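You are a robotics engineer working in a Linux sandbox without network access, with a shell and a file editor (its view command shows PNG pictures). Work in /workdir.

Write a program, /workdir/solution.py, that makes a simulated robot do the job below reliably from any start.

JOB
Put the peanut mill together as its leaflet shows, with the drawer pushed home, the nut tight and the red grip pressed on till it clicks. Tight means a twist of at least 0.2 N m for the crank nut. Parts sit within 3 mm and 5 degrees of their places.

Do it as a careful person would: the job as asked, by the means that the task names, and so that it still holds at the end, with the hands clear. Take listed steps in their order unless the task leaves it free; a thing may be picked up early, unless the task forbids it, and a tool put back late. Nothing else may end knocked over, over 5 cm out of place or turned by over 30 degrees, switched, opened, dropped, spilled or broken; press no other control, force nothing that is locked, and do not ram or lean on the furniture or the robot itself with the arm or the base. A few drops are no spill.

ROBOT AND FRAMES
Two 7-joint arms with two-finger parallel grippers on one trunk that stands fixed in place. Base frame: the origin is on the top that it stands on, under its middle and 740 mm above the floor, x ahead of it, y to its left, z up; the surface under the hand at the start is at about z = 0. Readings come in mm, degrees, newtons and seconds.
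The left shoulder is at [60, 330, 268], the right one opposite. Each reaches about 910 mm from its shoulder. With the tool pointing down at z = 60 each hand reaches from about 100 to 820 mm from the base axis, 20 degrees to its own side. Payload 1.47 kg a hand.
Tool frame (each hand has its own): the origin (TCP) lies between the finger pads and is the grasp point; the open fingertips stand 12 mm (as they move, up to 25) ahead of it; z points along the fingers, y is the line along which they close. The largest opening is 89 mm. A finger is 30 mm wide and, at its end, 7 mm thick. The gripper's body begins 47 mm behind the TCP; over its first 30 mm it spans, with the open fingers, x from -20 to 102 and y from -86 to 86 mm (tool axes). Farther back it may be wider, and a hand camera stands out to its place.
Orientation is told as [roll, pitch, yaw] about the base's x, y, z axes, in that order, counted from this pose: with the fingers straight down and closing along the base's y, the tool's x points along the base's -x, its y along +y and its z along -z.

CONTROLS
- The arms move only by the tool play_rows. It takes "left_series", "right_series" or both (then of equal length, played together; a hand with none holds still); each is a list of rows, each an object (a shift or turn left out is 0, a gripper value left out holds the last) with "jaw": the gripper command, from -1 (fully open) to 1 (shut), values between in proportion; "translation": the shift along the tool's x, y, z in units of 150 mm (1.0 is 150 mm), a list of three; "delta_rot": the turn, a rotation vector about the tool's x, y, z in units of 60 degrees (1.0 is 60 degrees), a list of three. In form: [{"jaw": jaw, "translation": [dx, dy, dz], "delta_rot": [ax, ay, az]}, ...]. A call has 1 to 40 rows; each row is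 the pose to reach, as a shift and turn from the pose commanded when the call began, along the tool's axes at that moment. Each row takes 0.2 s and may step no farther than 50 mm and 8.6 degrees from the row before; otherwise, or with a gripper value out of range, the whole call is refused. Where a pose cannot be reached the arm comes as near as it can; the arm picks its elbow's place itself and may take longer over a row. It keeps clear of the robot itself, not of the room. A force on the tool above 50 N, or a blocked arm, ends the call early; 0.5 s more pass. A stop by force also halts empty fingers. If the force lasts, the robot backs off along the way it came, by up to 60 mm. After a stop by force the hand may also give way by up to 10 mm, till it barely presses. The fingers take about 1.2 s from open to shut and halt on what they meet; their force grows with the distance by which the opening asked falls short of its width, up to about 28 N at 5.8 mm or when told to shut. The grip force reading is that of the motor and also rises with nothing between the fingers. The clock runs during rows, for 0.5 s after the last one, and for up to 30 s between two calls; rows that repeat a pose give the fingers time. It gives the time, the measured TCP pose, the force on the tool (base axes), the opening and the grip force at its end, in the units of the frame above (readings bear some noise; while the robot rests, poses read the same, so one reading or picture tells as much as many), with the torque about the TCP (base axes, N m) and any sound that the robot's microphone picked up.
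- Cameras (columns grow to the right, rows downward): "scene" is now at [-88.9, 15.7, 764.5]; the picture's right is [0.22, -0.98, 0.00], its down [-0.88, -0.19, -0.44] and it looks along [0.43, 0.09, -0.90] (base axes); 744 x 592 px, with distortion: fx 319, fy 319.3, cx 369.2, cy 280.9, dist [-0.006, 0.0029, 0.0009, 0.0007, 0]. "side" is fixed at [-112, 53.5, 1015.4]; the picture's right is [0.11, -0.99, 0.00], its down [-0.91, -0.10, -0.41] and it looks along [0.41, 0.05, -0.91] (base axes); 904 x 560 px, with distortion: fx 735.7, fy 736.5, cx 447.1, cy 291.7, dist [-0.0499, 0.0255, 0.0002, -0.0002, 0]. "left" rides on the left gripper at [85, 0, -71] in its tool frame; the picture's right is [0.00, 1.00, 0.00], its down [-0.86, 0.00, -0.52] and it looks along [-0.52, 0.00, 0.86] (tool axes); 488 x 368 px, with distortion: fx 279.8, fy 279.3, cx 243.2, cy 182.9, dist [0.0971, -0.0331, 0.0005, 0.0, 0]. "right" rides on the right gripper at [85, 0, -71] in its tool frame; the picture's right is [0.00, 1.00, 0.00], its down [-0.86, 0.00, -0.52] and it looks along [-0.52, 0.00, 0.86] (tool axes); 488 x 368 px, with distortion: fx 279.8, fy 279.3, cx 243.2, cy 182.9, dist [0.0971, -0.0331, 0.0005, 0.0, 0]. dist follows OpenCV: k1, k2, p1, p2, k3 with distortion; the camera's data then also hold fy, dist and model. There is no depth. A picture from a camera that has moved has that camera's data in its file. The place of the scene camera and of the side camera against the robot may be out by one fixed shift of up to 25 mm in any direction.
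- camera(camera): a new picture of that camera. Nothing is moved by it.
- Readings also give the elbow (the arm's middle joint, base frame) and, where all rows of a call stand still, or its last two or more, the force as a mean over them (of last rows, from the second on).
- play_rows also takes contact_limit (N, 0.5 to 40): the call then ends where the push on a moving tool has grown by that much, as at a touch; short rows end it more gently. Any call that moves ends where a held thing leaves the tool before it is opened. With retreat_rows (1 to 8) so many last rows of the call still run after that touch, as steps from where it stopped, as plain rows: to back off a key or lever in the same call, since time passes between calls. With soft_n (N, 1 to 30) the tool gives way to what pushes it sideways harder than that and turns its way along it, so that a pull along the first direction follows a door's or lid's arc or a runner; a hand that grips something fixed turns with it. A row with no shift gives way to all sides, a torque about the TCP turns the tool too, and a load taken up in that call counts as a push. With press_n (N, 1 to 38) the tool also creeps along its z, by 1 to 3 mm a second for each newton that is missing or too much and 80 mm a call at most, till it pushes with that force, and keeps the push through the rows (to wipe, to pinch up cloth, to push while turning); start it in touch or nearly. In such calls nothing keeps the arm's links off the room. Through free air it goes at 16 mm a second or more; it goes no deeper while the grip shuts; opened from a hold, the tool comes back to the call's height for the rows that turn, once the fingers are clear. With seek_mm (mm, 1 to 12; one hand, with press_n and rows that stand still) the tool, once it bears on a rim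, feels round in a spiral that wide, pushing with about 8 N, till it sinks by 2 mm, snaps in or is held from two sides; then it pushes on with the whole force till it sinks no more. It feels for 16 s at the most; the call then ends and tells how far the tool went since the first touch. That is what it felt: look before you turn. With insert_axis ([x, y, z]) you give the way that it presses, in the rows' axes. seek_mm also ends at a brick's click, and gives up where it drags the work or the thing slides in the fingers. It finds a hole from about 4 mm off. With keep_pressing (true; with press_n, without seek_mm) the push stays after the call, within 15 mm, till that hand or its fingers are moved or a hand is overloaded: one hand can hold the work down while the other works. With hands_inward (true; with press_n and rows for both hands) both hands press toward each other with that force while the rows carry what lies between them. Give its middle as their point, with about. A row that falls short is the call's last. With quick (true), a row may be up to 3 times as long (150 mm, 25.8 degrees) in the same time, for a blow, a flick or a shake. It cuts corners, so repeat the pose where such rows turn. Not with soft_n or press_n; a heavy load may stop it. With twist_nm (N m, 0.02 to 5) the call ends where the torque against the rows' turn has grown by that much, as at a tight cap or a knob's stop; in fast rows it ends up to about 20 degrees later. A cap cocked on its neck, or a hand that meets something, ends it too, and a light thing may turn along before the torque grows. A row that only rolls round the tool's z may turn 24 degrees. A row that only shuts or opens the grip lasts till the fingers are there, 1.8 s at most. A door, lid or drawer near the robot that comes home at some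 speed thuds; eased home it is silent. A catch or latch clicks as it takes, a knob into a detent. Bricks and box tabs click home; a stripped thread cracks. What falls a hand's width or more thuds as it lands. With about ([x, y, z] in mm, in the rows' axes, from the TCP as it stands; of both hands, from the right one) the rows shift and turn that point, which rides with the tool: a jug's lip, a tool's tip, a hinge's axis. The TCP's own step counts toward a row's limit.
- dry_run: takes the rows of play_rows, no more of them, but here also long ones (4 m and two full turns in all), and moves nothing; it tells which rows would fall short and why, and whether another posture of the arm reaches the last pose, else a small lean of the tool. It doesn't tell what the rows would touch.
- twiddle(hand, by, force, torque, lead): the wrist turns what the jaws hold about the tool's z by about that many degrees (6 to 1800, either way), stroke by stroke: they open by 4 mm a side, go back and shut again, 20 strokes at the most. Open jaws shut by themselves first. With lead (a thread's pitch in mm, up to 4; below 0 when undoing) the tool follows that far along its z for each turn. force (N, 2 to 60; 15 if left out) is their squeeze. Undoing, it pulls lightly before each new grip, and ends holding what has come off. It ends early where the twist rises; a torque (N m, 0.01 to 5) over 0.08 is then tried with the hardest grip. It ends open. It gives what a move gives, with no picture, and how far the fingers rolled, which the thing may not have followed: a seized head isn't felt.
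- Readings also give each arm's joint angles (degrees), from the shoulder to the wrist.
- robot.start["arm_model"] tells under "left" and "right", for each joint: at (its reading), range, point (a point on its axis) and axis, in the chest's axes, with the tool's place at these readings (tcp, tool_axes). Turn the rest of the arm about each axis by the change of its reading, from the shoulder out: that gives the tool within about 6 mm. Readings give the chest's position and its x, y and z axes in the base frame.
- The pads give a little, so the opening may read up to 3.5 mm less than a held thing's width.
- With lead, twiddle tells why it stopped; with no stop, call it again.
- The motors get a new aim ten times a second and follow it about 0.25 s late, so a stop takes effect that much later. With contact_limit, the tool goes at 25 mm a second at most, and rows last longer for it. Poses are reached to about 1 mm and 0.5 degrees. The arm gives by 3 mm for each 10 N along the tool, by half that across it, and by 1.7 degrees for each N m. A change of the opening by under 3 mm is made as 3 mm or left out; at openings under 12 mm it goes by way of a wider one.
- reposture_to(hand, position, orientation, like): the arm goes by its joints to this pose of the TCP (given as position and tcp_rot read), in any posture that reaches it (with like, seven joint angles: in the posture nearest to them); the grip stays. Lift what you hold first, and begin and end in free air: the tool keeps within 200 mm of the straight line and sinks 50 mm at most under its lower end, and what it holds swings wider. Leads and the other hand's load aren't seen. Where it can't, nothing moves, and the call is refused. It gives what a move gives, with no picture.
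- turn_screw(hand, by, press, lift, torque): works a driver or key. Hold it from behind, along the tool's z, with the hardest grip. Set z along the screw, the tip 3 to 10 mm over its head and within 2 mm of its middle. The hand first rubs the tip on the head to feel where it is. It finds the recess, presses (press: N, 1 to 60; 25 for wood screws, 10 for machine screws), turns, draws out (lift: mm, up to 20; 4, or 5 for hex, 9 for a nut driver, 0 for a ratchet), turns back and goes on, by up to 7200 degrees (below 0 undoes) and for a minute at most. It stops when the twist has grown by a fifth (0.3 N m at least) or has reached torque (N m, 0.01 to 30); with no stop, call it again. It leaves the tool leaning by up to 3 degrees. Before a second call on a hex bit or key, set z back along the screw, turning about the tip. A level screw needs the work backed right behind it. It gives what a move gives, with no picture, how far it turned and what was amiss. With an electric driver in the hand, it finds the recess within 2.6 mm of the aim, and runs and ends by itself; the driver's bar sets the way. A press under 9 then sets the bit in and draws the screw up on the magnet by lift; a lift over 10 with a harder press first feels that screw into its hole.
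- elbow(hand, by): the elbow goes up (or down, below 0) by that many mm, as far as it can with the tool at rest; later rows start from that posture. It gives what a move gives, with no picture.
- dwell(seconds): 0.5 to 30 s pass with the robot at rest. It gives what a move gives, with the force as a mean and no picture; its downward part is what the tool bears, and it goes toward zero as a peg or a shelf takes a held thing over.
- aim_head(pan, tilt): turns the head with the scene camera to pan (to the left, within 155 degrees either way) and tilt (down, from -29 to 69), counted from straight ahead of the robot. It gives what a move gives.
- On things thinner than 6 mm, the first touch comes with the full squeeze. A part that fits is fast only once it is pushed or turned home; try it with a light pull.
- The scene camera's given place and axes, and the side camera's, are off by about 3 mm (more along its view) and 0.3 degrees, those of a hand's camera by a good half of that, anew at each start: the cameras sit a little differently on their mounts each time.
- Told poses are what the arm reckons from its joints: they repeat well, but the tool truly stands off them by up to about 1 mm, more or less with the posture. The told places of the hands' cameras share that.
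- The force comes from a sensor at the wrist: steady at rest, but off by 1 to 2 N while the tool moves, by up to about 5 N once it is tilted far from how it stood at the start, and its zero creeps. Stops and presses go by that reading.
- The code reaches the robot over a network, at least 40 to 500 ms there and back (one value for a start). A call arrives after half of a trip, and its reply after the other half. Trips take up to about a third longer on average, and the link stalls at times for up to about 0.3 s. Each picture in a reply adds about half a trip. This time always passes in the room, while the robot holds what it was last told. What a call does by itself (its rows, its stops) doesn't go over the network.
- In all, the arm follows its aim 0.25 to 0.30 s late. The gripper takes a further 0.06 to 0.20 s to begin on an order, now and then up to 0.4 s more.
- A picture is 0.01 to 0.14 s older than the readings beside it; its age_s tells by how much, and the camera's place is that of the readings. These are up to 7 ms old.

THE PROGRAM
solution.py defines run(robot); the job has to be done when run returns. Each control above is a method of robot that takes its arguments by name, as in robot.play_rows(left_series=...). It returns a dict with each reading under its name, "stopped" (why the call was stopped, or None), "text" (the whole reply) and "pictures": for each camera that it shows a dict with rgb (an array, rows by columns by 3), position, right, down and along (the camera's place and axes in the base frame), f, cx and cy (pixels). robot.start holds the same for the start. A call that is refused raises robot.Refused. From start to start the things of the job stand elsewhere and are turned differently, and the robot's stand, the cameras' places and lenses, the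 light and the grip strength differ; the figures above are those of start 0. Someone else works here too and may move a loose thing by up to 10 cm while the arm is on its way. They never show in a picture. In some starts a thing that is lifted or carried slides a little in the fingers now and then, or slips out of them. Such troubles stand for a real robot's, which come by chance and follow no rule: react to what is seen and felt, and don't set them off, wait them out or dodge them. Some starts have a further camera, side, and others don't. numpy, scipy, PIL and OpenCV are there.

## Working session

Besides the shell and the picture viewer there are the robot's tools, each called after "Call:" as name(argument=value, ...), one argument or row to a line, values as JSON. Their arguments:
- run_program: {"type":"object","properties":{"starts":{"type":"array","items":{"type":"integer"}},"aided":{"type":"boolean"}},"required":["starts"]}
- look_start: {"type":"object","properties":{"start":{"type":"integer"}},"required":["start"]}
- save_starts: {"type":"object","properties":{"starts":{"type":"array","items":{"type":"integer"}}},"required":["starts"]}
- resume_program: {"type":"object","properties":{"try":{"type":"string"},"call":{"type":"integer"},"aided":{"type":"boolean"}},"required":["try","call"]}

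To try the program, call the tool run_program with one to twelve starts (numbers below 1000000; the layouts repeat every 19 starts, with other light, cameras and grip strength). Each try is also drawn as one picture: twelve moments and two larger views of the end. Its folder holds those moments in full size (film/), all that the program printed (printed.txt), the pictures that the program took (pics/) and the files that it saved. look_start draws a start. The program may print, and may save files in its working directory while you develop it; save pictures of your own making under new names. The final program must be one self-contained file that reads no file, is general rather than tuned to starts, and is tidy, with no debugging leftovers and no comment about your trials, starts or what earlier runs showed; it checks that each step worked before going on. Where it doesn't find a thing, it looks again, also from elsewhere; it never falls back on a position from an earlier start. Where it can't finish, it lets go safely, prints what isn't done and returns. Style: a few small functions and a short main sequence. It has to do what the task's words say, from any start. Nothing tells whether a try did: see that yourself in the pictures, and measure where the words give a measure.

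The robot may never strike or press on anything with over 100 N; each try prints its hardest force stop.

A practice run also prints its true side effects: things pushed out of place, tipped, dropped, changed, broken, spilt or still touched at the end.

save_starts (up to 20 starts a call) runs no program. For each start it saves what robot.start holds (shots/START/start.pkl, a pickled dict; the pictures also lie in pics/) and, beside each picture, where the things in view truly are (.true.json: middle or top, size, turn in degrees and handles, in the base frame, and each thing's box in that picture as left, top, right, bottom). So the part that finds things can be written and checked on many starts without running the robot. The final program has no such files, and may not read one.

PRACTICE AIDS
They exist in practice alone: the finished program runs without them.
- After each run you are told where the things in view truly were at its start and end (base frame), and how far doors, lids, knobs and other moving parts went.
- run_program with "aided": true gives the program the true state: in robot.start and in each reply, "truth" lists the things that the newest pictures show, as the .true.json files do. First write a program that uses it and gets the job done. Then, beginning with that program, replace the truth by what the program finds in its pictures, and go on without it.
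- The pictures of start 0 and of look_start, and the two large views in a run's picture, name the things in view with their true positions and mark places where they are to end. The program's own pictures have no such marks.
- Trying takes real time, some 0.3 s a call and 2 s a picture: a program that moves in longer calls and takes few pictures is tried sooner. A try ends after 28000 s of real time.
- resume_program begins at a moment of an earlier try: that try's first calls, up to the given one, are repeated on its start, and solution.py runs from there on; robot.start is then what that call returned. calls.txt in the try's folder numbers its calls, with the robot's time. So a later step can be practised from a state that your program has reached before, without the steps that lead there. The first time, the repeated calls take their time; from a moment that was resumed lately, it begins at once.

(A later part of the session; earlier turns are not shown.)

Call:
run_program(
  starts=[104,105,106,107,108,109,110,111,112,113,114,115],
)

```text
start 104: the program ran to its end; ended at 845 s after 525 calls; force stops 0; side effects: none; picture: runs/050_start104/film.png
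truly, at the start (base frame, mm): peanut mill body middle [360.0, 0.0, 50.0], turned -90.0 degrees; meal drawer middle [283.0, 163.0, 34.0], turned 144.0 degrees; grinding ring middle [259.0, -125.0, 23.0], turned 10.0 degrees; grinding spindle middle [367.0, -344.0, 69.0], turned 72.0 degrees; mill hopper middle [459.0, 330.0, 40.0], turned -153.0 degrees; spindle guide middle [455.0, 155.0, 22.0], turned -90.0 degrees; mill crank middle [430.0, -329.0, 24.0], turned 67.0 degrees; crank nut middle [351.0, -116.0, 19.0], turned 87.0 degrees; crank grip middle [164.0, -352.0, 13.0], turned 73.0 degrees; peanut mill leaflet middle [642.0, 0.0, 133.0], turned -90.0 degrees; peanut mill board middle [370.0, 0.0, 12.0], turned -90.0 degrees; roast peanut dish middle [452.0, -309.0, 649.0], turned -90.0 degrees; new year tray board middle [560.0, -153.0, 626.0], turned -90.0 degrees
truly, at the end (base frame, mm): peanut mill body middle [360.0, 0.0, 50.0], turned -90.0 degrees; meal drawer middle [340.0, 0.0, 46.0], turned -90.0 degrees; grinding ring middle [360.0, 0.0, 89.0], turned 16.0 degrees; grinding spindle middle [360.0, -1.0, 126.0], turned 32.0 degrees; mill hopper middle [360.0, 0.0, 116.0], turned 162.0 degrees; spindle guide middle [359.0, -1.0, 147.0], turned -91.0 degrees; mill crank middle [359.0, -35.0, 170.0], turned -90.0 degrees; crank nut middle [359.0, -2.0, 179.0], turned 58.0 degrees; crank grip middle [359.0, -70.0, 185.0], turned -102.0 degrees
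The mill is put together.

start 105: the program ran to its end; ended at 1233 s after 650 calls; force stops 0; side effects: none; picture: runs/050_start105/film.png
truly, at the start (base frame, mm): peanut mill body middle [310.0, 0.0, 50.0], turned -90.0 degrees; meal drawer middle [194.0, 141.0, 34.0], turned 78.0 degrees; grinding ring middle [190.0, -6.0, 23.0], turned -168.0 degrees; grinding spindle middle [280.0, -339.0, 69.0], turned -133.0 degrees; mill hopper middle [430.0, 316.0, 40.0], turned 74.0 degrees; spindle guide middle [405.0, 155.0, 22.0], turned -90.0 degrees; mill crank middle [449.0, -123.0, 24.0], turned 97.0 degrees; crank nut middle [360.0, -234.0, 19.0], turned -48.0 degrees; crank grip middle [181.0, -66.0, 25.0], turned 178.0 degrees; peanut mill leaflet middle [592.0, 0.0, 133.0], turned -90.0 degrees; peanut mill board middle [320.0, 0.0, 12.0], turned -90.0 degrees; new year tray board middle [510.0, -153.0, 626.0], turned -90.0 degrees; new year tray middle [530.0, -135.0, 643.0], turned -90.0 degrees
truly, at the end (base frame, mm): peanut mill body middle [310.0, 0.0, 50.0], turned -90.0 degrees; meal drawer middle [290.0, 1.0, 46.0], turned -90.0 degrees; grinding ring middle [310.0, 1.0, 89.0], turned -167.0 degrees; grinding spindle middle [310.0, 0.0, 126.0], turned 148.0 degrees; mill hopper middle [310.0, 0.0, 116.0], turned 16.0 degrees; spindle guide middle [310.0, 0.0, 147.0], turned -87.0 degrees; mill crank middle [310.0, -33.0, 171.0], turned -91.0 degrees; crank nut middle [310.0, 0.0, 179.0], turned 157.0 degrees; crank grip middle [309.0, -68.0, 186.0], turned 44.0 degrees
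nut, attempt 1: the nut slipped out
nut, attempt 2: the nut slipped out
The mill is put together.

start 106: the program ran to its end; ended at 1159 s after 613 calls; force stops 0; side effects: none; picture: runs/050_start106/film.png
truly, at the start (base frame, mm): peanut mill body middle [375.0, -30.0, 50.0], turned 167.0 degrees; meal drawer middle [258.0, 183.0, 34.0], turned -75.0 degrees; grinding ring middle [225.0, -35.0, 23.0], turned -45.0 degrees; grinding spindle middle [508.0, 23.0, 69.0], turned 148.0 degrees; mill hopper middle [322.0, 319.0, 40.0], turned -131.0 degrees; spindle guide middle [455.0, 155.0, 22.0], turned -90.0 degrees; mill crank middle [326.0, -157.0, 24.0], turned -165.0 degrees; crank nut middle [485.0, -347.0, 19.0], turned -147.0 degrees; crank grip middle [286.0, -361.0, 25.0], turned 73.0 degrees; roast peanut dish middle [452.0, -309.0, 649.0], turned -90.0 degrees; new year tray board middle [560.0, -153.0, 626.0], turned -90.0 degrees; peanut mill board middle [370.0, 0.0, 12.0], turned -90.0 degrees; green pea dish middle [452.0, -403.0, 649.0], turned -90.0 degrees; peanut mill leaflet middle [642.0, 0.0, 133.0], turned -90.0 degrees
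truly, at the end (base frame, mm): peanut mill body middle [375.0, -30.0, 50.0], turned 167.0 degrees; meal drawer middle [379.0, -11.0, 46.0], turned 167.0 degrees; grinding ring middle [375.0, -30.0, 89.0], turned -59.0 degrees; grinding spindle middle [374.0, -30.0, 126.0], turned -143.0 degrees; mill hopper middle [375.0, -30.0, 116.0], turned 157.0 degrees; spindle guide middle [374.0, -30.0, 147.0], turned -77.0 degrees; mill crank middle [342.0, -23.0, 171.0], turned 167.0 degrees; crank nut middle [374.0, -30.0, 179.0], turned 73.0 degrees; crank grip middle [307.0, -15.0, 186.0], turned 157.0 degrees
grip, attempt 1: the grip slipped out
The mill is put together.

start 107: the program ran to its end; ended at 922 s after 501 calls; force stops 0; side effects: none; picture: runs/050_start107/film.png
truly, at the start (base frame, mm): peanut mill body middle [337.0, -41.0, 50.0], turned 114.0 degrees; meal drawer middle [292.0, 193.0, 34.0], turned 64.0 degrees; grinding ring middle [183.0, -171.0, 18.0], turned 124.0 degrees; grinding spindle middle [479.0, -92.0, 69.0], turned -135.0 degrees; mill hopper middle [337.0, 339.0, 40.0], turned 77.0 degrees; spindle guide middle [466.0, 179.0, 22.0], turned 5.0 degrees; mill crank middle [355.0, -320.0, 24.0], turned -170.0 degrees; crank nut middle [320.0, -216.0, 19.0], turned 107.0 degrees; crank grip middle [164.0, -19.0, 13.0], turned 155.0 degrees; peanut mill board middle [370.0, 0.0, 12.0], turned -90.0 degrees; peanut mill leaflet middle [642.0, 0.0, 133.0], turned -90.0 degrees
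truly, at the end (base frame, mm): peanut mill body middle [337.0, -41.0, 50.0], turned 114.0 degrees; meal drawer middle [355.0, -33.0, 46.0], turned 114.0 degrees; grinding ring middle [336.0, -41.0, 89.0], turned -148.0 degrees; grinding spindle middle [337.0, -41.0, 126.0], turned -130.0 degrees; mill hopper middle [337.0, -41.0, 116.0], turned -11.0 degrees; spindle guide middle [337.0, -41.0, 147.0], turned -5.0 degrees; mill crank middle [323.0, -10.0, 171.0], turned 113.0 degrees; crank nut middle [337.0, -40.0, 179.0], turned 134.0 degrees; crank grip middle [309.0, 22.0, 185.0], turned -37.0 degrees
The mill is put together.

start 108: the program ran to its end; ended at 208 s after 115 calls; force stops 1, the hardest at 50 N; side effects: none; picture: runs/050_start108/film.png
truly, at the start (base frame, mm): peanut mill body middle [319.0, -336.0, 50.0], turned -38.0 degrees; meal drawer middle [299.0, 29.0, 34.0], turned 104.0 degrees; grinding ring middle [207.0, -170.0, 23.0], turned -79.0 degrees; grinding spindle middle [392.0, -186.0, 69.0], turned -130.0 degrees; mill hopper middle [467.0, 293.0, 40.0], turned -113.0 degrees; spindle guide middle [455.0, 155.0, 22.0], turned -90.0 degrees; mill crank middle [492.0, -277.0, 24.0], turned 33.0 degrees; crank nut middle [516.0, -159.0, 19.0], turned -83.0 degrees; crank grip middle [224.0, -63.0, 25.0], turned 19.0 degrees; peanut mill board middle [370.0, 0.0, 12.0], turned -90.0 degrees; new year tray board middle [560.0, -153.0, 626.0], turned -90.0 degrees; peanut mill leaflet middle [647.0, -4.0, 133.0], turned -91.0 degrees
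truly, at the end (base frame, mm): peanut mill body middle [320.0, -336.0, 50.0], turned -38.0 degrees; meal drawer middle [286.0, -378.0, 46.0], turned -38.0 degrees; grinding ring middle [207.0, -170.0, 23.0], turned -79.0 degrees; grinding spindle middle [392.0, -186.0, 69.0], turned -130.0 degrees; mill hopper middle [467.0, 293.0, 40.0], turned -113.0 degrees; spindle guide middle [455.0, 155.0, 22.0], turned -90.0 degrees; mill crank middle [492.0, -277.0, 24.0], turned 33.0 degrees; crank nut middle [516.0, -159.0, 19.0], turned -83.0 degrees; crank grip middle [224.0, -60.0, 25.0], turned 74.0 degrees
drawer, attempt 1: no hand reaches the drawer's knob
drawer, attempt 2: no hand reaches the drawer's knob
drawer, attempt 3: no hand reaches the drawer's knob
drawer, attempt 4: no hand reaches the drawer's knob
drawer, attempt 5: no hand reaches the drawer's knob
drawer, attempt 6: no hand reaches the drawer's knob
drawer, attempt 7: no hand reaches the drawer's knob
drawer, attempt 8: no hand reaches the drawer's knob
Not done: drawer, ring, spindle, hopper, guide, crank, nut, grip

start 109: the program ran to its end; ended at 915 s after 556 calls; force stops 0; side effects: none; picture: runs/050_start109/film.png
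truly, at the start (base frame, mm): peanut mill body middle [395.0, -13.0, 50.0], turned 44.0 degrees; meal drawer middle [201.0, -60.0, 34.0], turned 168.0 degrees; grinding ring middle [260.0, -221.0, 23.0], turned 90.0 degrees; grinding spindle middle [488.0, -282.0, 69.0], turned -124.0 degrees; mill hopper middle [467.0, 303.0, 40.0], turned 79.0 degrees; spindle guide middle [432.0, 155.0, 22.0], turned -88.0 degrees; mill crank middle [392.0, -151.0, 24.0], turned 17.0 degrees; crank nut middle [334.0, -249.0, 19.0], turned -31.0 degrees; crank grip middle [226.0, -307.0, 25.0], turned -80.0 degrees; peanut mill board middle [353.0, -3.0, 12.0], turned -88.0 degrees; peanut mill leaflet middle [645.0, -45.0, 133.0], turned -90.0 degrees
truly, at the end (base frame, mm): peanut mill body middle [395.0, -13.0, 50.0], turned 44.0 degrees; meal drawer middle [410.0, -26.0, 46.0], turned 44.0 degrees; grinding ring middle [395.0, -13.0, 89.0], turned 100.0 degrees; grinding spindle middle [396.0, -12.0, 126.0], turned -15.0 degrees; mill hopper middle [396.0, -13.0, 116.0], turned 67.0 degrees; spindle guide middle [396.0, -13.0, 147.0], turned -74.0 degrees; mill crank middle [419.0, 11.0, 171.0], turned 46.0 degrees; crank nut middle [396.0, -12.0, 179.0], turned -4.0 degrees; crank grip middle [444.0, 36.0, 186.0], turned 143.0 degrees
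crank, attempt 1: the crank is not where it was
The mill is put together.

start 110: the program ran to its end; ended at 897 s after 565 calls; force stops 0; side effects: none; picture: runs/050_start110/film.png
truly, at the start (base frame, mm): peanut mill body middle [437.0, -92.0, 50.0], turned 8.0 degrees; meal drawer middle [207.0, 115.0, 34.0], turned -122.0 degrees; grinding ring middle [307.0, -285.0, 23.0], turned 104.0 degrees; grinding spindle middle [415.0, -310.0, 69.0], turned 102.0 degrees; mill hopper middle [347.0, 257.0, 40.0], turned 21.0 degrees; spindle guide middle [496.0, 278.0, 22.0], turned -111.0 degrees; mill crank middle [442.0, -388.0, 24.0], turned 3.0 degrees; crank nut middle [313.0, -69.0, 19.0], turned -81.0 degrees; crank grip middle [175.0, -195.0, 18.0], turned -150.0 degrees; peanut mill board middle [370.0, -50.0, 12.0], turned -90.0 degrees; peanut mill leaflet middle [642.0, -50.0, 133.0], turned -90.0 degrees; new year tray board middle [560.0, -203.0, 626.0], turned -90.0 degrees
truly, at the end (base frame, mm): peanut mill body middle [437.0, -92.0, 50.0], turned 8.0 degrees; meal drawer middle [440.0, -112.0, 46.0], turned 8.0 degrees; grinding ring middle [436.0, -92.0, 89.0], turned 115.0 degrees; grinding spindle middle [437.0, -92.0, 126.0], turned -172.0 degrees; mill hopper middle [437.0, -93.0, 116.0], turned 5.0 degrees; spindle guide middle [437.0, -92.0, 147.0], turned -111.0 degrees; mill crank middle [470.0, -87.0, 171.0], turned 9.0 degrees; crank nut middle [437.0, -92.0, 179.0], turned 173.0 degrees; crank grip middle [504.0, -82.0, 186.0], turned -76.0 degrees
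drawer, attempt 1: the drawer is not where it was
The mill is put together.

start 111: the program ran to its end; ended at 951 s after 534 calls; force stops 0; side effects: none; picture: runs/050_start111/film.png
truly, at the start (base frame, mm): peanut mill body middle [301.0, 70.0, 50.0], turned -90.0 degrees; meal drawer middle [146.0, -64.0, 34.0], turned 10.0 degrees; grinding ring middle [136.0, -177.0, 21.0], turned -103.0 degrees; grinding spindle middle [342.0, -44.0, 69.0], turned 88.0 degrees; mill hopper middle [348.0, 371.0, 40.0], turned -7.0 degrees; spindle guide middle [224.0, 358.0, 22.0], turned -1.0 degrees; mill crank middle [321.0, -127.0, 24.0], turned -114.0 degrees; crank nut middle [381.0, -164.0, 19.0], turned 168.0 degrees; crank grip middle [195.0, 41.0, 25.0], turned 175.0 degrees; peanut mill leaflet middle [592.0, 50.0, 133.0], turned -90.0 degrees; lid finial middle [390.0, 67.0, 647.0], turned -90.0 degrees; peanut mill board middle [311.0, 70.0, 12.0], turned -90.0 degrees; new year tray board middle [510.0, -103.0, 626.0], turned -90.0 degrees; new year tray middle [530.0, -85.0, 643.0], turned -90.0 degrees; roast peanut dish middle [402.0, -259.0, 649.0], turned -90.0 degrees; window lid middle [540.0, 162.0, 661.0], turned -90.0 degrees
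truly, at the end (base frame, mm): peanut mill body middle [302.0, 70.0, 50.0], turned -90.0 degrees; meal drawer middle [282.0, 69.0, 46.0], turned -90.0 degrees; grinding ring middle [302.0, 69.0, 89.0], turned 113.0 degrees; grinding spindle middle [301.0, 69.0, 126.0], turned 22.0 degrees; mill hopper middle [301.0, 69.0, 116.0], turned -24.0 degrees; spindle guide middle [301.0, 69.0, 147.0], turned -87.0 degrees; mill crank middle [301.0, 35.0, 171.0], turned -90.0 degrees; crank nut middle [301.0, 68.0, 179.0], turned -173.0 degrees; crank grip middle [301.0, 0.0, 185.0], turned 140.0 degrees; peanut mill board middle [311.0, 70.0, 12.0], turned -90.0 degrees
The mill is put together.

start 112: the program ran to its end; ended at 1007 s after 545 calls; force stops 0; side effects: none; picture: runs/050_start112/film.png
truly, at the start (base frame, mm): peanut mill body middle [373.0, 19.0, 50.0], turned 115.0 degrees; meal drawer middle [239.0, 208.0, 34.0], turned -166.0 degrees; grinding ring middle [131.0, -180.0, 18.0], turned 107.0 degrees; grinding spindle middle [375.0, -298.0, 69.0], turned -72.0 degrees; mill hopper middle [295.0, 371.0, 40.0], turned 116.0 degrees; spindle guide middle [405.0, 205.0, 22.0], turned -90.0 degrees; mill crank middle [312.0, -134.0, 24.0], turned -58.0 degrees; crank nut middle [282.0, -292.0, 19.0], turned -12.0 degrees; crank grip middle [239.0, -144.0, 25.0], turned -96.0 degrees; peanut mill board middle [320.0, 50.0, 12.0], turned -90.0 degrees; peanut mill leaflet middle [592.0, 50.0, 133.0], turned -90.0 degrees; roast peanut dish middle [402.0, -259.0, 649.0], turned -90.0 degrees; lid finial middle [390.0, 67.0, 647.0], turned -90.0 degrees; new year tray board middle [510.0, -103.0, 626.0], turned -90.0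 degrees
truly, at the end (base frame, mm): peanut mill body middle [361.0, 21.0, 50.0], turned 124.0 degrees; meal drawer middle [378.0, 32.0, 46.0], turned 124.0 degrees; grinding ring middle [362.0, 21.0, 89.0], turned -39.0 degrees; grinding spindle middle [361.0, 21.0, 126.0], turned 63.0 degrees; mill hopper middle [361.0, 21.0, 116.0], turned 10.0 degrees; spindle guide middle [361.0, 21.0, 147.0], turned -116.0 degrees; mill crank middle [343.0, 48.0, 171.0], turned 123.0 degrees; crank nut middle [361.0, 21.0, 179.0], turned -152.0 degrees; crank grip middle [323.0, 78.0, 186.0], turned 3.0 degrees
The mill is put together.

start 113: the program ran to its end; ended at 912 s after 558 calls; force stops 0; side effects: none; picture: runs/050_start113/film.png
truly, at the start (base frame, mm): peanut mill body middle [407.0, -41.0, 50.0], turned -172.0 degrees; meal drawer middle [204.0, 152.0, 34.0], turned -157.0 degrees; grinding ring middle [213.0, -326.0, 23.0], turned 136.0 degrees; grinding spindle middle [409.0, -261.0, 69.0], turned 2.0 degrees; mill hopper middle [460.0, 310.0, 40.0], turned 151.0 degrees; spindle guide middle [455.0, 155.0, 22.0], turned -90.0 degrees; mill crank middle [385.0, -181.0, 24.0], turned 169.0 degrees; crank nut middle [385.0, -348.0, 19.0], turned -26.0 degrees; crank grip middle [174.0, -104.0, 13.0], turned 110.0 degrees; lid finial middle [440.0, 17.0, 647.0], turned -90.0 degrees; roast peanut dish middle [452.0, -309.0, 649.0], turned -90.0 degrees; green pea dish middle [452.0, -403.0, 649.0], turned -90.0 degrees; sesame ball dish middle [560.0, -309.0, 649.0], turned -90.0 degrees; candy cup middle [560.0, -404.0, 649.0], turned -90.0 degrees; peanut mill board middle [370.0, 0.0, 12.0], turned -90.0 degrees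; window lid middle [590.0, 112.0, 661.0], turned -90.0 degrees
truly, at the end (base frame, mm): peanut mill body middle [407.0, -41.0, 50.0], turned -172.0 degrees; meal drawer middle [405.0, -21.0, 46.0], turned -172.0 degrees; grinding ring middle [407.0, -42.0, 89.0], turned 55.0 degrees; grinding spindle middle [407.0, -41.0, 126.0], turned -175.0 degrees; mill hopper middle [407.0, -42.0, 116.0], turned 108.0 degrees; spindle guide middle [407.0, -41.0, 147.0], turned 177.0 degrees; mill crank middle [374.0, -46.0, 171.0], turned -173.0 degrees; crank nut middle [406.0, -41.0, 178.0], turned 149.0 degrees; crank grip middle [339.0, -50.0, 186.0], turned -52.0 degrees
drawer, attempt 1: the fingers missed the drawer
The mill is put together.

start 114: the program ran to its end; ended at 987 s after 600 calls; force stops 0; side effects: none; picture: runs/050_start114/film.png
truly, at the start (base frame, mm): peanut mill body middle [361.0, 30.0, 50.0], turned -95.0 degrees; meal drawer middle [214.0, 185.0, 34.0], turned -35.0 degrees; grinding ring middle [195.0, 42.0, 23.0], turned -170.0 degrees; grinding spindle middle [348.0, -94.0, 22.0], turned 63.0 degrees; mill hopper middle [403.0, 380.0, 40.0], turned 69.0 degrees; spindle guide middle [363.0, 199.0, 22.0], turned 23.0 degrees; mill crank middle [481.0, -209.0, 24.0], turned -44.0 degrees; crank nut middle [386.0, -248.0, 19.0], turned -175.0 degrees; crank grip middle [120.0, -254.0, 13.0], turned 63.0 degrees; peanut mill board middle [351.0, 65.0, 12.0], turned -91.0 degrees; peanut mill leaflet middle [643.0, 82.0, 133.0], turned -90.0 degrees; new year tray board middle [560.0, -53.0, 626.0], turned -90.0 degrees
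truly, at the end (base frame, mm): peanut mill body middle [361.0, 30.0, 50.0], turned -95.0 degrees; meal drawer middle [341.0, 33.0, 46.0], turned -95.0 degrees; grinding ring middle [361.0, 31.0, 89.0], turned -142.0 degrees; grinding spindle middle [361.0, 30.0, 126.0], turned -36.0 degrees; mill hopper middle [362.0, 30.0, 116.0], turned 43.0 degrees; spindle guide middle [361.0, 31.0, 147.0], turned 28.0 degrees; mill crank middle [359.0, -2.0, 171.0], turned -94.0 degrees; crank nut middle [361.0, 30.0, 179.0], turned 127.0 degrees; crank grip middle [356.0, -37.0, 186.0], turned -42.0 degrees; peanut mill board middle [351.0, 65.0, 12.0], turned -91.0 degrees
drawer, attempt 1: the fingers missed the ring
drawer, attempt 2: the ring slipped out
The mill is put together.

start 115: the program ran to its end; ended at 943 s after 566 calls; force stops 0; side effects: none; picture: runs/050_start115/film.png
truly, at the start (base frame, mm): peanut mill body middle [332.0, 32.0, 50.0], turned -93.0 degrees; meal drawer middle [245.0, 262.0, 34.0], turned 98.0 degrees; grinding ring middle [214.0, -300.0, 23.0], turned 77.0 degrees; grinding spindle middle [462.0, -186.0, 69.0], turned 100.0 degrees; mill hopper middle [401.0, 317.0, 40.0], turned 12.0 degrees; spindle guide middle [436.0, 181.0, 22.0], turned -93.0 degrees; mill crank middle [440.0, -277.0, 24.0], turned -23.0 degrees; crank nut middle [328.0, -118.0, 19.0], turned -141.0 degrees; crank grip middle [228.0, 24.0, 25.0], turned -55.0 degrees; peanut mill leaflet middle [646.0, 62.0, 133.0], turned -90.0 degrees; peanut mill board middle [342.0, 31.0, 12.0], turned -93.0 degrees; new year tray board middle [560.0, -103.0, 626.0], turned -90.0 degrees
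truly, at the end (base frame, mm): peanut mill body middle [332.0, 31.0, 50.0], turned -93.0 degrees; meal drawer middle [312.0, 33.0, 46.0], turned -93.0 degrees; grinding ring middle [332.0, 32.0, 89.0], turned -13.0 degrees; grinding spindle middle [332.0, 31.0, 126.0], turned 26.0 degrees; mill hopper middle [332.0, 32.0, 116.0], turned -19.0 degrees; spindle guide middle [332.0, 31.0, 147.0], turned -90.0 degrees; mill crank middle [331.0, -2.0, 171.0], turned -92.0 degrees; crank nut middle [332.0, 30.0, 179.0], turned -161.0 degrees; crank grip middle [330.0, -38.0, 186.0], turned -151.0 degrees
hopper, attempt 1: the fingers missed the hopper
The mill is put together.
```

```bash
cd /workdir; ls runs/050_start108 runs/050_start108/pics | head -90; cut -c1-220 runs/050_start108/calls.txt | sed -n 25,120p
```

```text
runs/050_start108:
calls.txt
film
film.png
pics
printed.txt
solution.py

runs/050_start108/pics:
000_left.json
000_left.png
000_right.json
000_right.png
000_scene.json
000_scene.png
000_side.json
000_side.png
006_left.json
006_left.png
008_left.json
008_left.png
011_left.json
011_left.png
013_left.json
013_left.png
017_left.json
017_left.png
020_left.json
020_left.png
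023_left.json
023_left.png
030_right.json
030_right.png
032_right.json
032_right.png
035_right.json
035_right.png
037_right.json
037_right.png
039_right.json
039_right.png
042_right.json
042_right.png
044_right.json
044_right.png
047_right.json
047_right.png
050_right.json
050_right.png
053_right.json
053_right.png
055_right.json
055_right.png
070_right.json
070_right.png
072_right.json
072_right.png
074_right.json
074_right.png
085_right.json
085_right.png
093_right.json
093_right.png
096_right.json
096_right.png
107_right.json
107_right.png
112_right.json
112_right.png
116_right.json
116_right.png
120_right.json
120_right.png
125_right.json
125_right.png
129_right.json
129_right.png
133_right.json
133_right.png
25 39.5 s reposture_to
26 39.5 s camera
27 42.1 s reposture_to
28 42.2 s camera
29 44.2 s reposture_to
30 44.3 s camera
31 46.3 s reposture_to
32 46.4 s camera
33 70.2 s reposture_to
34 70.3 s camera
35 72.6 s reposture_to
36 72.7 s camera
37 75.2 s reposture_to
38 75.3 s camera
39 80.4 s reposture_to
40 80.5 s camera
41 111.9 s reposture_to
42 112.0 s camera
43 116.6 s reposture_to
44 116.7 s camera
45 117.6 s play_rows
46 117.7 s dry_run
47 119.3 s play_rows
48 120.9 s play_rows
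49 122.9 s play_rows
50 124.8 s play_rows
51 126.4 s play_rows
52 127.6 s play_rows
53 129.6 s play_rows
54 130.6 s play_rows
55 133.2 s reposture_to
56 133.2 s camera
57 135.6 s reposture_to
58 135.7 s camera
59 138.6 s reposture_to
60 138.6 s camera
61 140.3 s play_rows
62 140.3 s dry_run
63 142.0 s play_rows
64 143.6 s play_rows
65 145.6 s play_rows
66 147.2 s play_rows
67 148.6 s play_rows
68 149.7 s play_rows
69 149.8 s camera
70 155.6 s reposture_to
71 156.9 s reposture_to
72 159.0 s reposture_to
73 160.5 s reposture_to
74 161.8 s reposture_to
75 163.9 s reposture_to
76 163.9 s camera
77 166.4 s play_rows
78 166.4 s camera
79 167.8 s play_rows
80 168.7 s play_rows
81 174.9 s play_rows
82 176.1 s play_rows
83 178.1 s play_rows
84 179.8 s play_rows
85 181.4 s play_rows
86 182.2 s play_rows
87 185.0 s reposture_to
88 185.1 s camera
89 186.1 s play_rows
90 186.9 s play_rows
91 188.2 s reposture_to
92 188.2 s camera
93 189.3 s play_rows
94 190.1 s play_rows
95 191.3 s reposture_to
96 191.3 s camera
97 192.4 s play_rows
98 193.2 s play_rows
99 194.4 s reposture_to
100 194.5 s camera
101 195.5 s play_rows
102 196.3 s play_rows
103 197.5 s reposture_to
104 197.5 s camera
105 198.6 s play_rows
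106 199.4 s play_rows
107 200.6 s reposture_to
108 200.6 s camera
109 201.7 s play_rows
110 202.4 s play_rows
111 203.7 s reposture_to
112 203.7 s camera
113 204.8 s play_rows
114 205.6 s play_rows
115 207.8 s reposture_to
```

View /workdir/runs/050_start108/film.png

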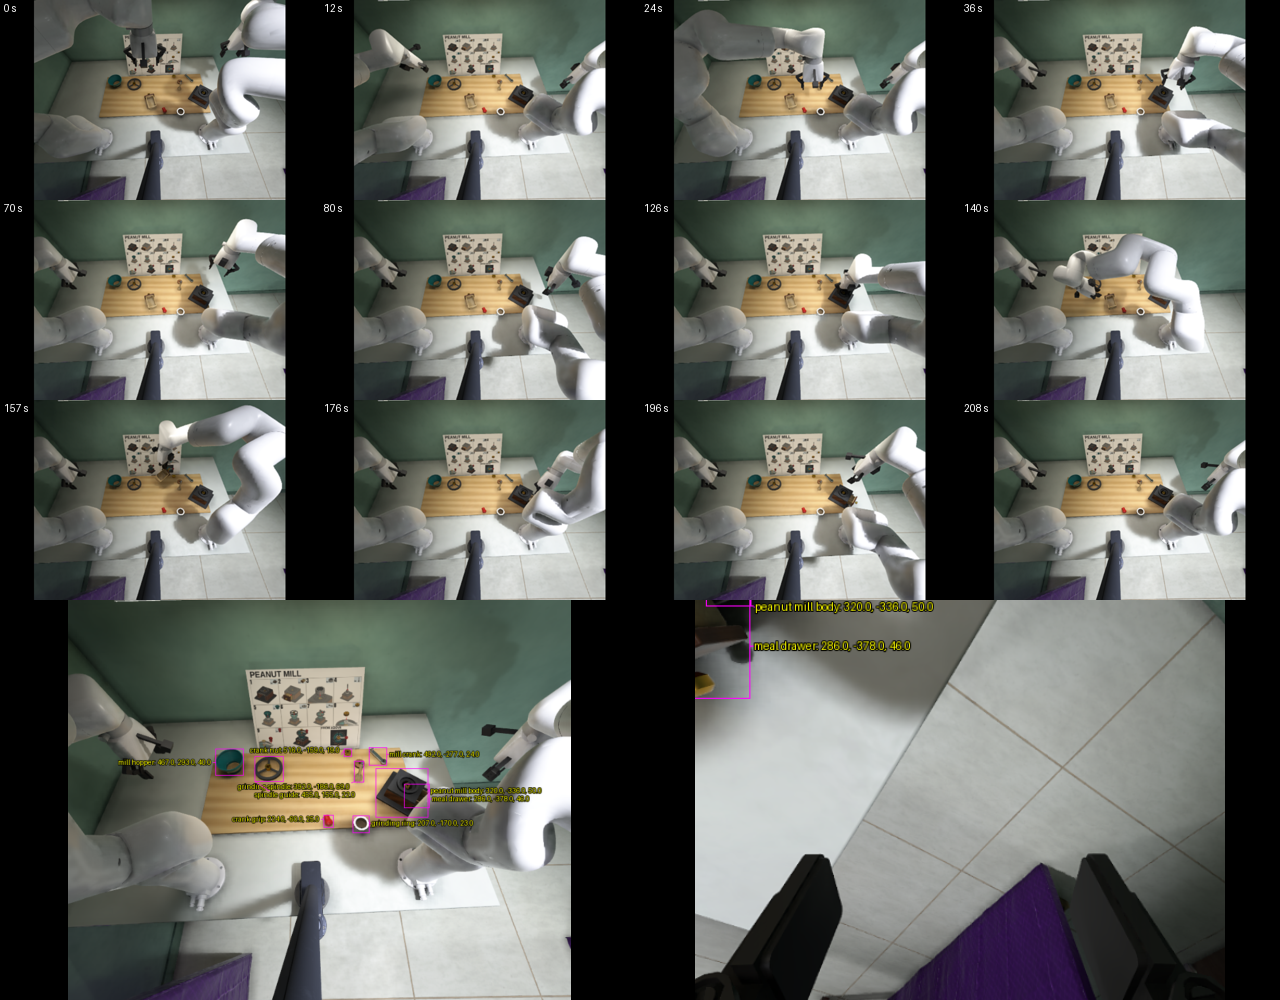

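```bash
cd /workdir; ls runs | grep -E "start(13|32|51|70|89|108)$"; for r in $(ls runs | grep -E "start(51|70|89)$"); do echo == $r; [ -f runs/$r/log.txt ] && grep -n -i "body" runs/$r/log.txt | head -12 | cut -c1-200; done; cat dev/live.py
```

```text
008_start13
023_start32
036_start51
039_start70
042_start89
050_start108
== 036_start51
3:46 search body 0.45
14:85 DONE body True real 524
15:85    body [ 318.21 -336.68   12.44] tilt 0.9 yaw -38.1
25:85  TRUE body (319 -336 12.0 t0 y-38)
26:117   confirm body 0.56 [ 1.3  1.8 -0.2]
106:430   confirm body 0.57 [-0.1  0.  -0.2]
188:745   confirm body 0.59 [-0.8 -0.5 -0.2]
214:834   confirm body 0.60 [ 0.2 -0.3 -0.1]
241:978   confirm body 0.65 [ 0.2  0.2 -0.1]
326:1332   confirm body 0.58 [ 0.3  1.  -0.1]
342:1386  TRUE body (319 -336 12.0 t0 y-38) drawer(-231 281 0.0 t0 y68)
== 039_start70
3:45 search body 0.50
13:82 DONE body True real 704
14:82    body [ 319.02 -336.08   12.01] tilt 0.0 yaw -38.6
24:82  TRUE body (319 -336 12.0 t0 y-38)
25:114   confirm body 0.60 [ 0.   0.9 -0. ]
26:114 clasp body right tilt 0/0 [ 319.02 -335.15   12.  ] tilt 0.0 yaw -38.5
27:119   confirm body 0.61 [-0.9 -0.8 -1.4]
30:129   touch body h -0.3 miss [-14.5  -0.9  -0.3] F [ 1.3 -0.3  0.2]
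31:135   confirm body 0.58 [-4.8  0.8  0. ]
101:367   confirm body 0.61 [ 0.2  0.3 -0. ]
102:367 clasp body right tilt 0/0 [ 320.44 -335.02   12.  ] tilt 0.0 yaw -38.2
103:371   confirm body 0.60 [-0.9 -1.  -1.4]
== 042_start89
3:53 search body 0.47
13:91 DONE body True real 622
14:91    body [ 317.94 -336.43   12.01] tilt 0.0 yaw -38.6
24:124   confirm body 0.57 [-0.   1.4 -0. ]
25:124 clasp body right tilt 0/0 [ 317.89 -335.06   12.  ] tilt 0.0 yaw -38.3
26:129   confirm body 0.58 [-1.2 -0.6 -1.5]
30:149   confirm body 0.20 [-1.7 -0.2  0. ]
31:149 look_round body
32:163 search body 0.53
55:273   confirm body 0.65 [ 0.6  0.2 -0. ]
56:273 clasp body right tilt 0/0 [ 319.61 -336.52   12.  ] tilt 0.0 yaw -37.9
57:286   confirm body 0.60 [-1.8  0.4 -1.6]


# ---- debugging layer for whole runs
import sys
RESUME=None
ALL=['drawer','ring','spindle','hopper','guide','crank','nut','grip']
CLOCK=[0]
def dump(cell,tag):
    pickle.dump((dict(cell.poses),cell.board,cell.mill,[(a.lens,a.held,a.helping,a.grip) for a in cell.arms]),open('s_%s_%.1f.pkl'%(tag,CLOCK[0]),'wb'))
def wrap_fn(name,before=None,after=None):
    f=globals()[name]
    def g(*a,**k):
        if before: before(*a,**k)
        r=f(*a,**k)
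        if after: after(r,*a,**k)
        return r
    globals()[name]=g
_c2=Arm.call
def c2(self,control,**k):
    try: r=_c2(self,control,**k)
    except Slipped: log('SLIP',control,self.held[0],pose(self.T@self.held[1])); raise
    if r.get('heard'): log('HEARD',r['heard'])
    if r['stopped'] and 'as much as was asked' not in r['stopped'] and 'twist' not in r['stopped'] and 'torque' not in r['stopped']: log('STOP',self.side,control,r['stopped'][:150])
    return r
Arm.call=c2
_read=Arm.read
def read(self,r): CLOCK[0]=r['clock']; _read(self,r)
Arm.read=read
LOGF=[]
_print=print
def log(*a,**k):
    with open('log.txt','a') as f: _print('%.0f'%CLOCK[0],*a,file=f,**k)
def print(*a,**k):
    log(*a,**k)
    if 'attempt' in str(a[0]) or 'mill is' in str(a[0]) or 'Not done' in str(a[0]): _print('%.0f'%CLOCK[0],*a,**k)
def true_now(cell,names):
    r=cell.robot.camera(camera='scene')
    if 'truth' not in r: return
    TP=truth_poses(r['truth']); B=TP.get('body',cell.poses.get('body',EYE))
    f=lambda T:'(%.0f %.0f %.1f t%.0f y%.0f)'%(*T[:3,3],tilt_of(T),heading(T[:3,0]))
    log(' TRUE body',f(B),*[n+f(inv(B)@TP[n]) for n in names if n in TP])
def step_done(r,cell,step,name,*a):
    log('DONE',name,r,'real %.0f'%(time.time()-T0)); 
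    if name=='body': [log('  ',n,pose(T)) for n,T in cell.poses.items()]
    true_now(cell,[n for n in ALL if n in cell.mill[-2:]+[name] or n=='spindle' and n in cell.mill]); dump(cell,name)
T0=time.time()
wrap_fn('persist',None,step_done)
wrap_fn('clasp',lambda cell,name,arm,g,w,j,q:log('clasp',name,arm.side,'tilt %.0f/%.0f'%(tilt_of(cell.poses[name]@g@DOWN),tilt_of(g@DOWN)),pose(cell.poses[name])),lambda r,cell,name,arm,g,w,j,q:log(' width',arm.width,w,j))
wrap_fn('set_down',lambda cell,arm,g:log('set_down',arm.held[0]))
wrap_fn('recover',lambda cell:dump(cell,'trouble'))
wrap_fn('look_round',lambda cell,n,*a:log('look_round',n,*a),lambda r,cell,n,*a:log(' ->',r,r and pose(cell.poses[n])))
wrap_fn('survey',lambda cell:log('survey'))
wrap_fn('search',None,lambda r,cell,n,*a:log('search',n,'%.2f'%r[1]))
wrap_fn('team',None,lambda r,cell,y:log('team',r and (round(r[0]),r[1].side)))
wrap_fn('find_crank',lambda cell:FITS.clear(),lambda r,cell:log('crank yaw %.1f'%r,'share %.2f'%best_of(FITS)[1],len(FITS)))
FITS=[];MATCHES=[]
wrap_fn('fit',None,lambda r,*a,**k:FITS.append(r))
wrap_fn('match',None,lambda r,*a,**k:MATCHES.append(r))
_confirm=confirm
def confirm(cell,name,views,*a,**k):
    MATCHES.clear(); FITS.clear(); last=cell.poses[name]; r=_confirm(cell,name,views,*a,**k); T,share=MATCHES[0]; best=best_of(MATCHES)
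    if best[1]>max(FOUND,share+.07): T,share=best
    log('  confirm',name,'%.2f'%share,(T-last)[:3,3].round(1))
    if share<.27:
        for v in views: overlay(v,[(SHAPES[name],T)],'%s %.0f'%(name,CLOCK[0]))
    return r
_check_hold=check_hold
def check_hold(cell,arm,*views):
    FITS.clear(); name,old=arm.held
    try: _check_hold(cell,arm,*views)
    finally:
        if FITS:
            log('  hold',name,'%.2f'%FITS[0][1],'slid %.2f'%best_of(FITS)[1] if len(FITS)>1 else '',(arm.held[1]-old)[:3,3].round(1),turn_of(arm.held[1]@inv(old)).round())
            if best_of(FITS)[1]<.25:
                for v in views: overlay(v,[(SHAPES[name],best_of(FITS)[0])],'hold %s %.0f'%(name,CLOCK[0]))
wrap_fn('sink',None,lambda r,arm:log('  sunk h %.1f'%height(arm),arm.force.round(1)))
wrap_fn('clear_round',lambda cell,n,p:log('clear_round',n))
_steer=steer
def steer(arm,p,step=10,**o):
    r=_steer(arm,p,step,**o)
    if r['stopped']: log('  touch',arm.held[0],'h %.1f'%height(arm),'miss',(arm.T@arm.held[1]-p)[:3,3].round(1),'F',arm.force.round(1))
    return r
_roll=roll
def roll(arm,a,step,**o):
    r=_roll(arm,a,step,**o); log('  roll %.0f'%a,o,'z %.1f'%arm.T[2,3],'F',arm.force.round(1),'M',r[arm.side+'_moment'],'q7 %.0f'%arm.q[6],'STOP' if r['stopped'] else ''); return r
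def dline(self,goal,step=30,turning=8,**o):
    r=_line(self,goal,step,turning,**o); e=norm((goal-self.T)[:3,3])
    if not self.held and r['stopped'] or e>3 and not r['stopped']: log('  line',self.side,'miss %.1f'%e,self.force.round(1),'stopped' if r['stopped'] else [v for k,v in r.items() if 'reach' in k])
    return r
Arm.line=dline
if RESUME:
    def run(robot):
        cell=Cell(robot); cell.poses,cell.board,cell.mill,st=pickle.load(open(RESUME,'rb')); tag=os.path.basename(RESUME).split('_')[1]
        for a,x in zip(cell.arms,st): a.lens,a.held,a.helping,a.grip=x
        if tag=='trouble': recover(cell)
        elif tag not in cell.mill: cell.mill.append(tag)
        for name,step in STEPS.items():
            if name in cell.mill: continue
            if not persist(cell,step,name,ATTEMPTS): return
            cell.mill.append(name)
            if name==UNTIL: return
        persist(cell,point_guide,'guide',2); persist(cell,point_crank,'crank',2)
        for a in cell.arms: a.park()
        true_now(cell,ALL)
```

```bash
cd /workdir; ls runs/050_start108/film; python - <<'P'
import cv2,numpy as np,glob
fs=['072_right','074_right','085_right','093_right']
fs=sorted(glob.glob('/workdir/runs/050_start108/pics/*_right.png'))
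sel=[f for f in fs if f.split('/')[-1][:3] in('055','070','072','074','107','112')]
ims=[cv2.imread(f) for f in sel]
ims=[(255*(i/255.)**.7).astype(np.uint8) for i in ims]
for i,f in zip(ims,sel): cv2.putText(i,f.split('/')[-1],(5,20),0,.6,(0,255,0),2)
cv2.imwrite('/workdir/v/m.png',np.vstack([np.hstack(ims[:3]),np.hstack(ims[3:6])]))
P
```

```text
00_0s.png
01_12s.png
02_24s.png
03_36s.png
04_70s.png
05_80s.png
06_126s.png
07_140s.png
08_157s.png
09_176s.png
10_196s.png
11_208s.png
```

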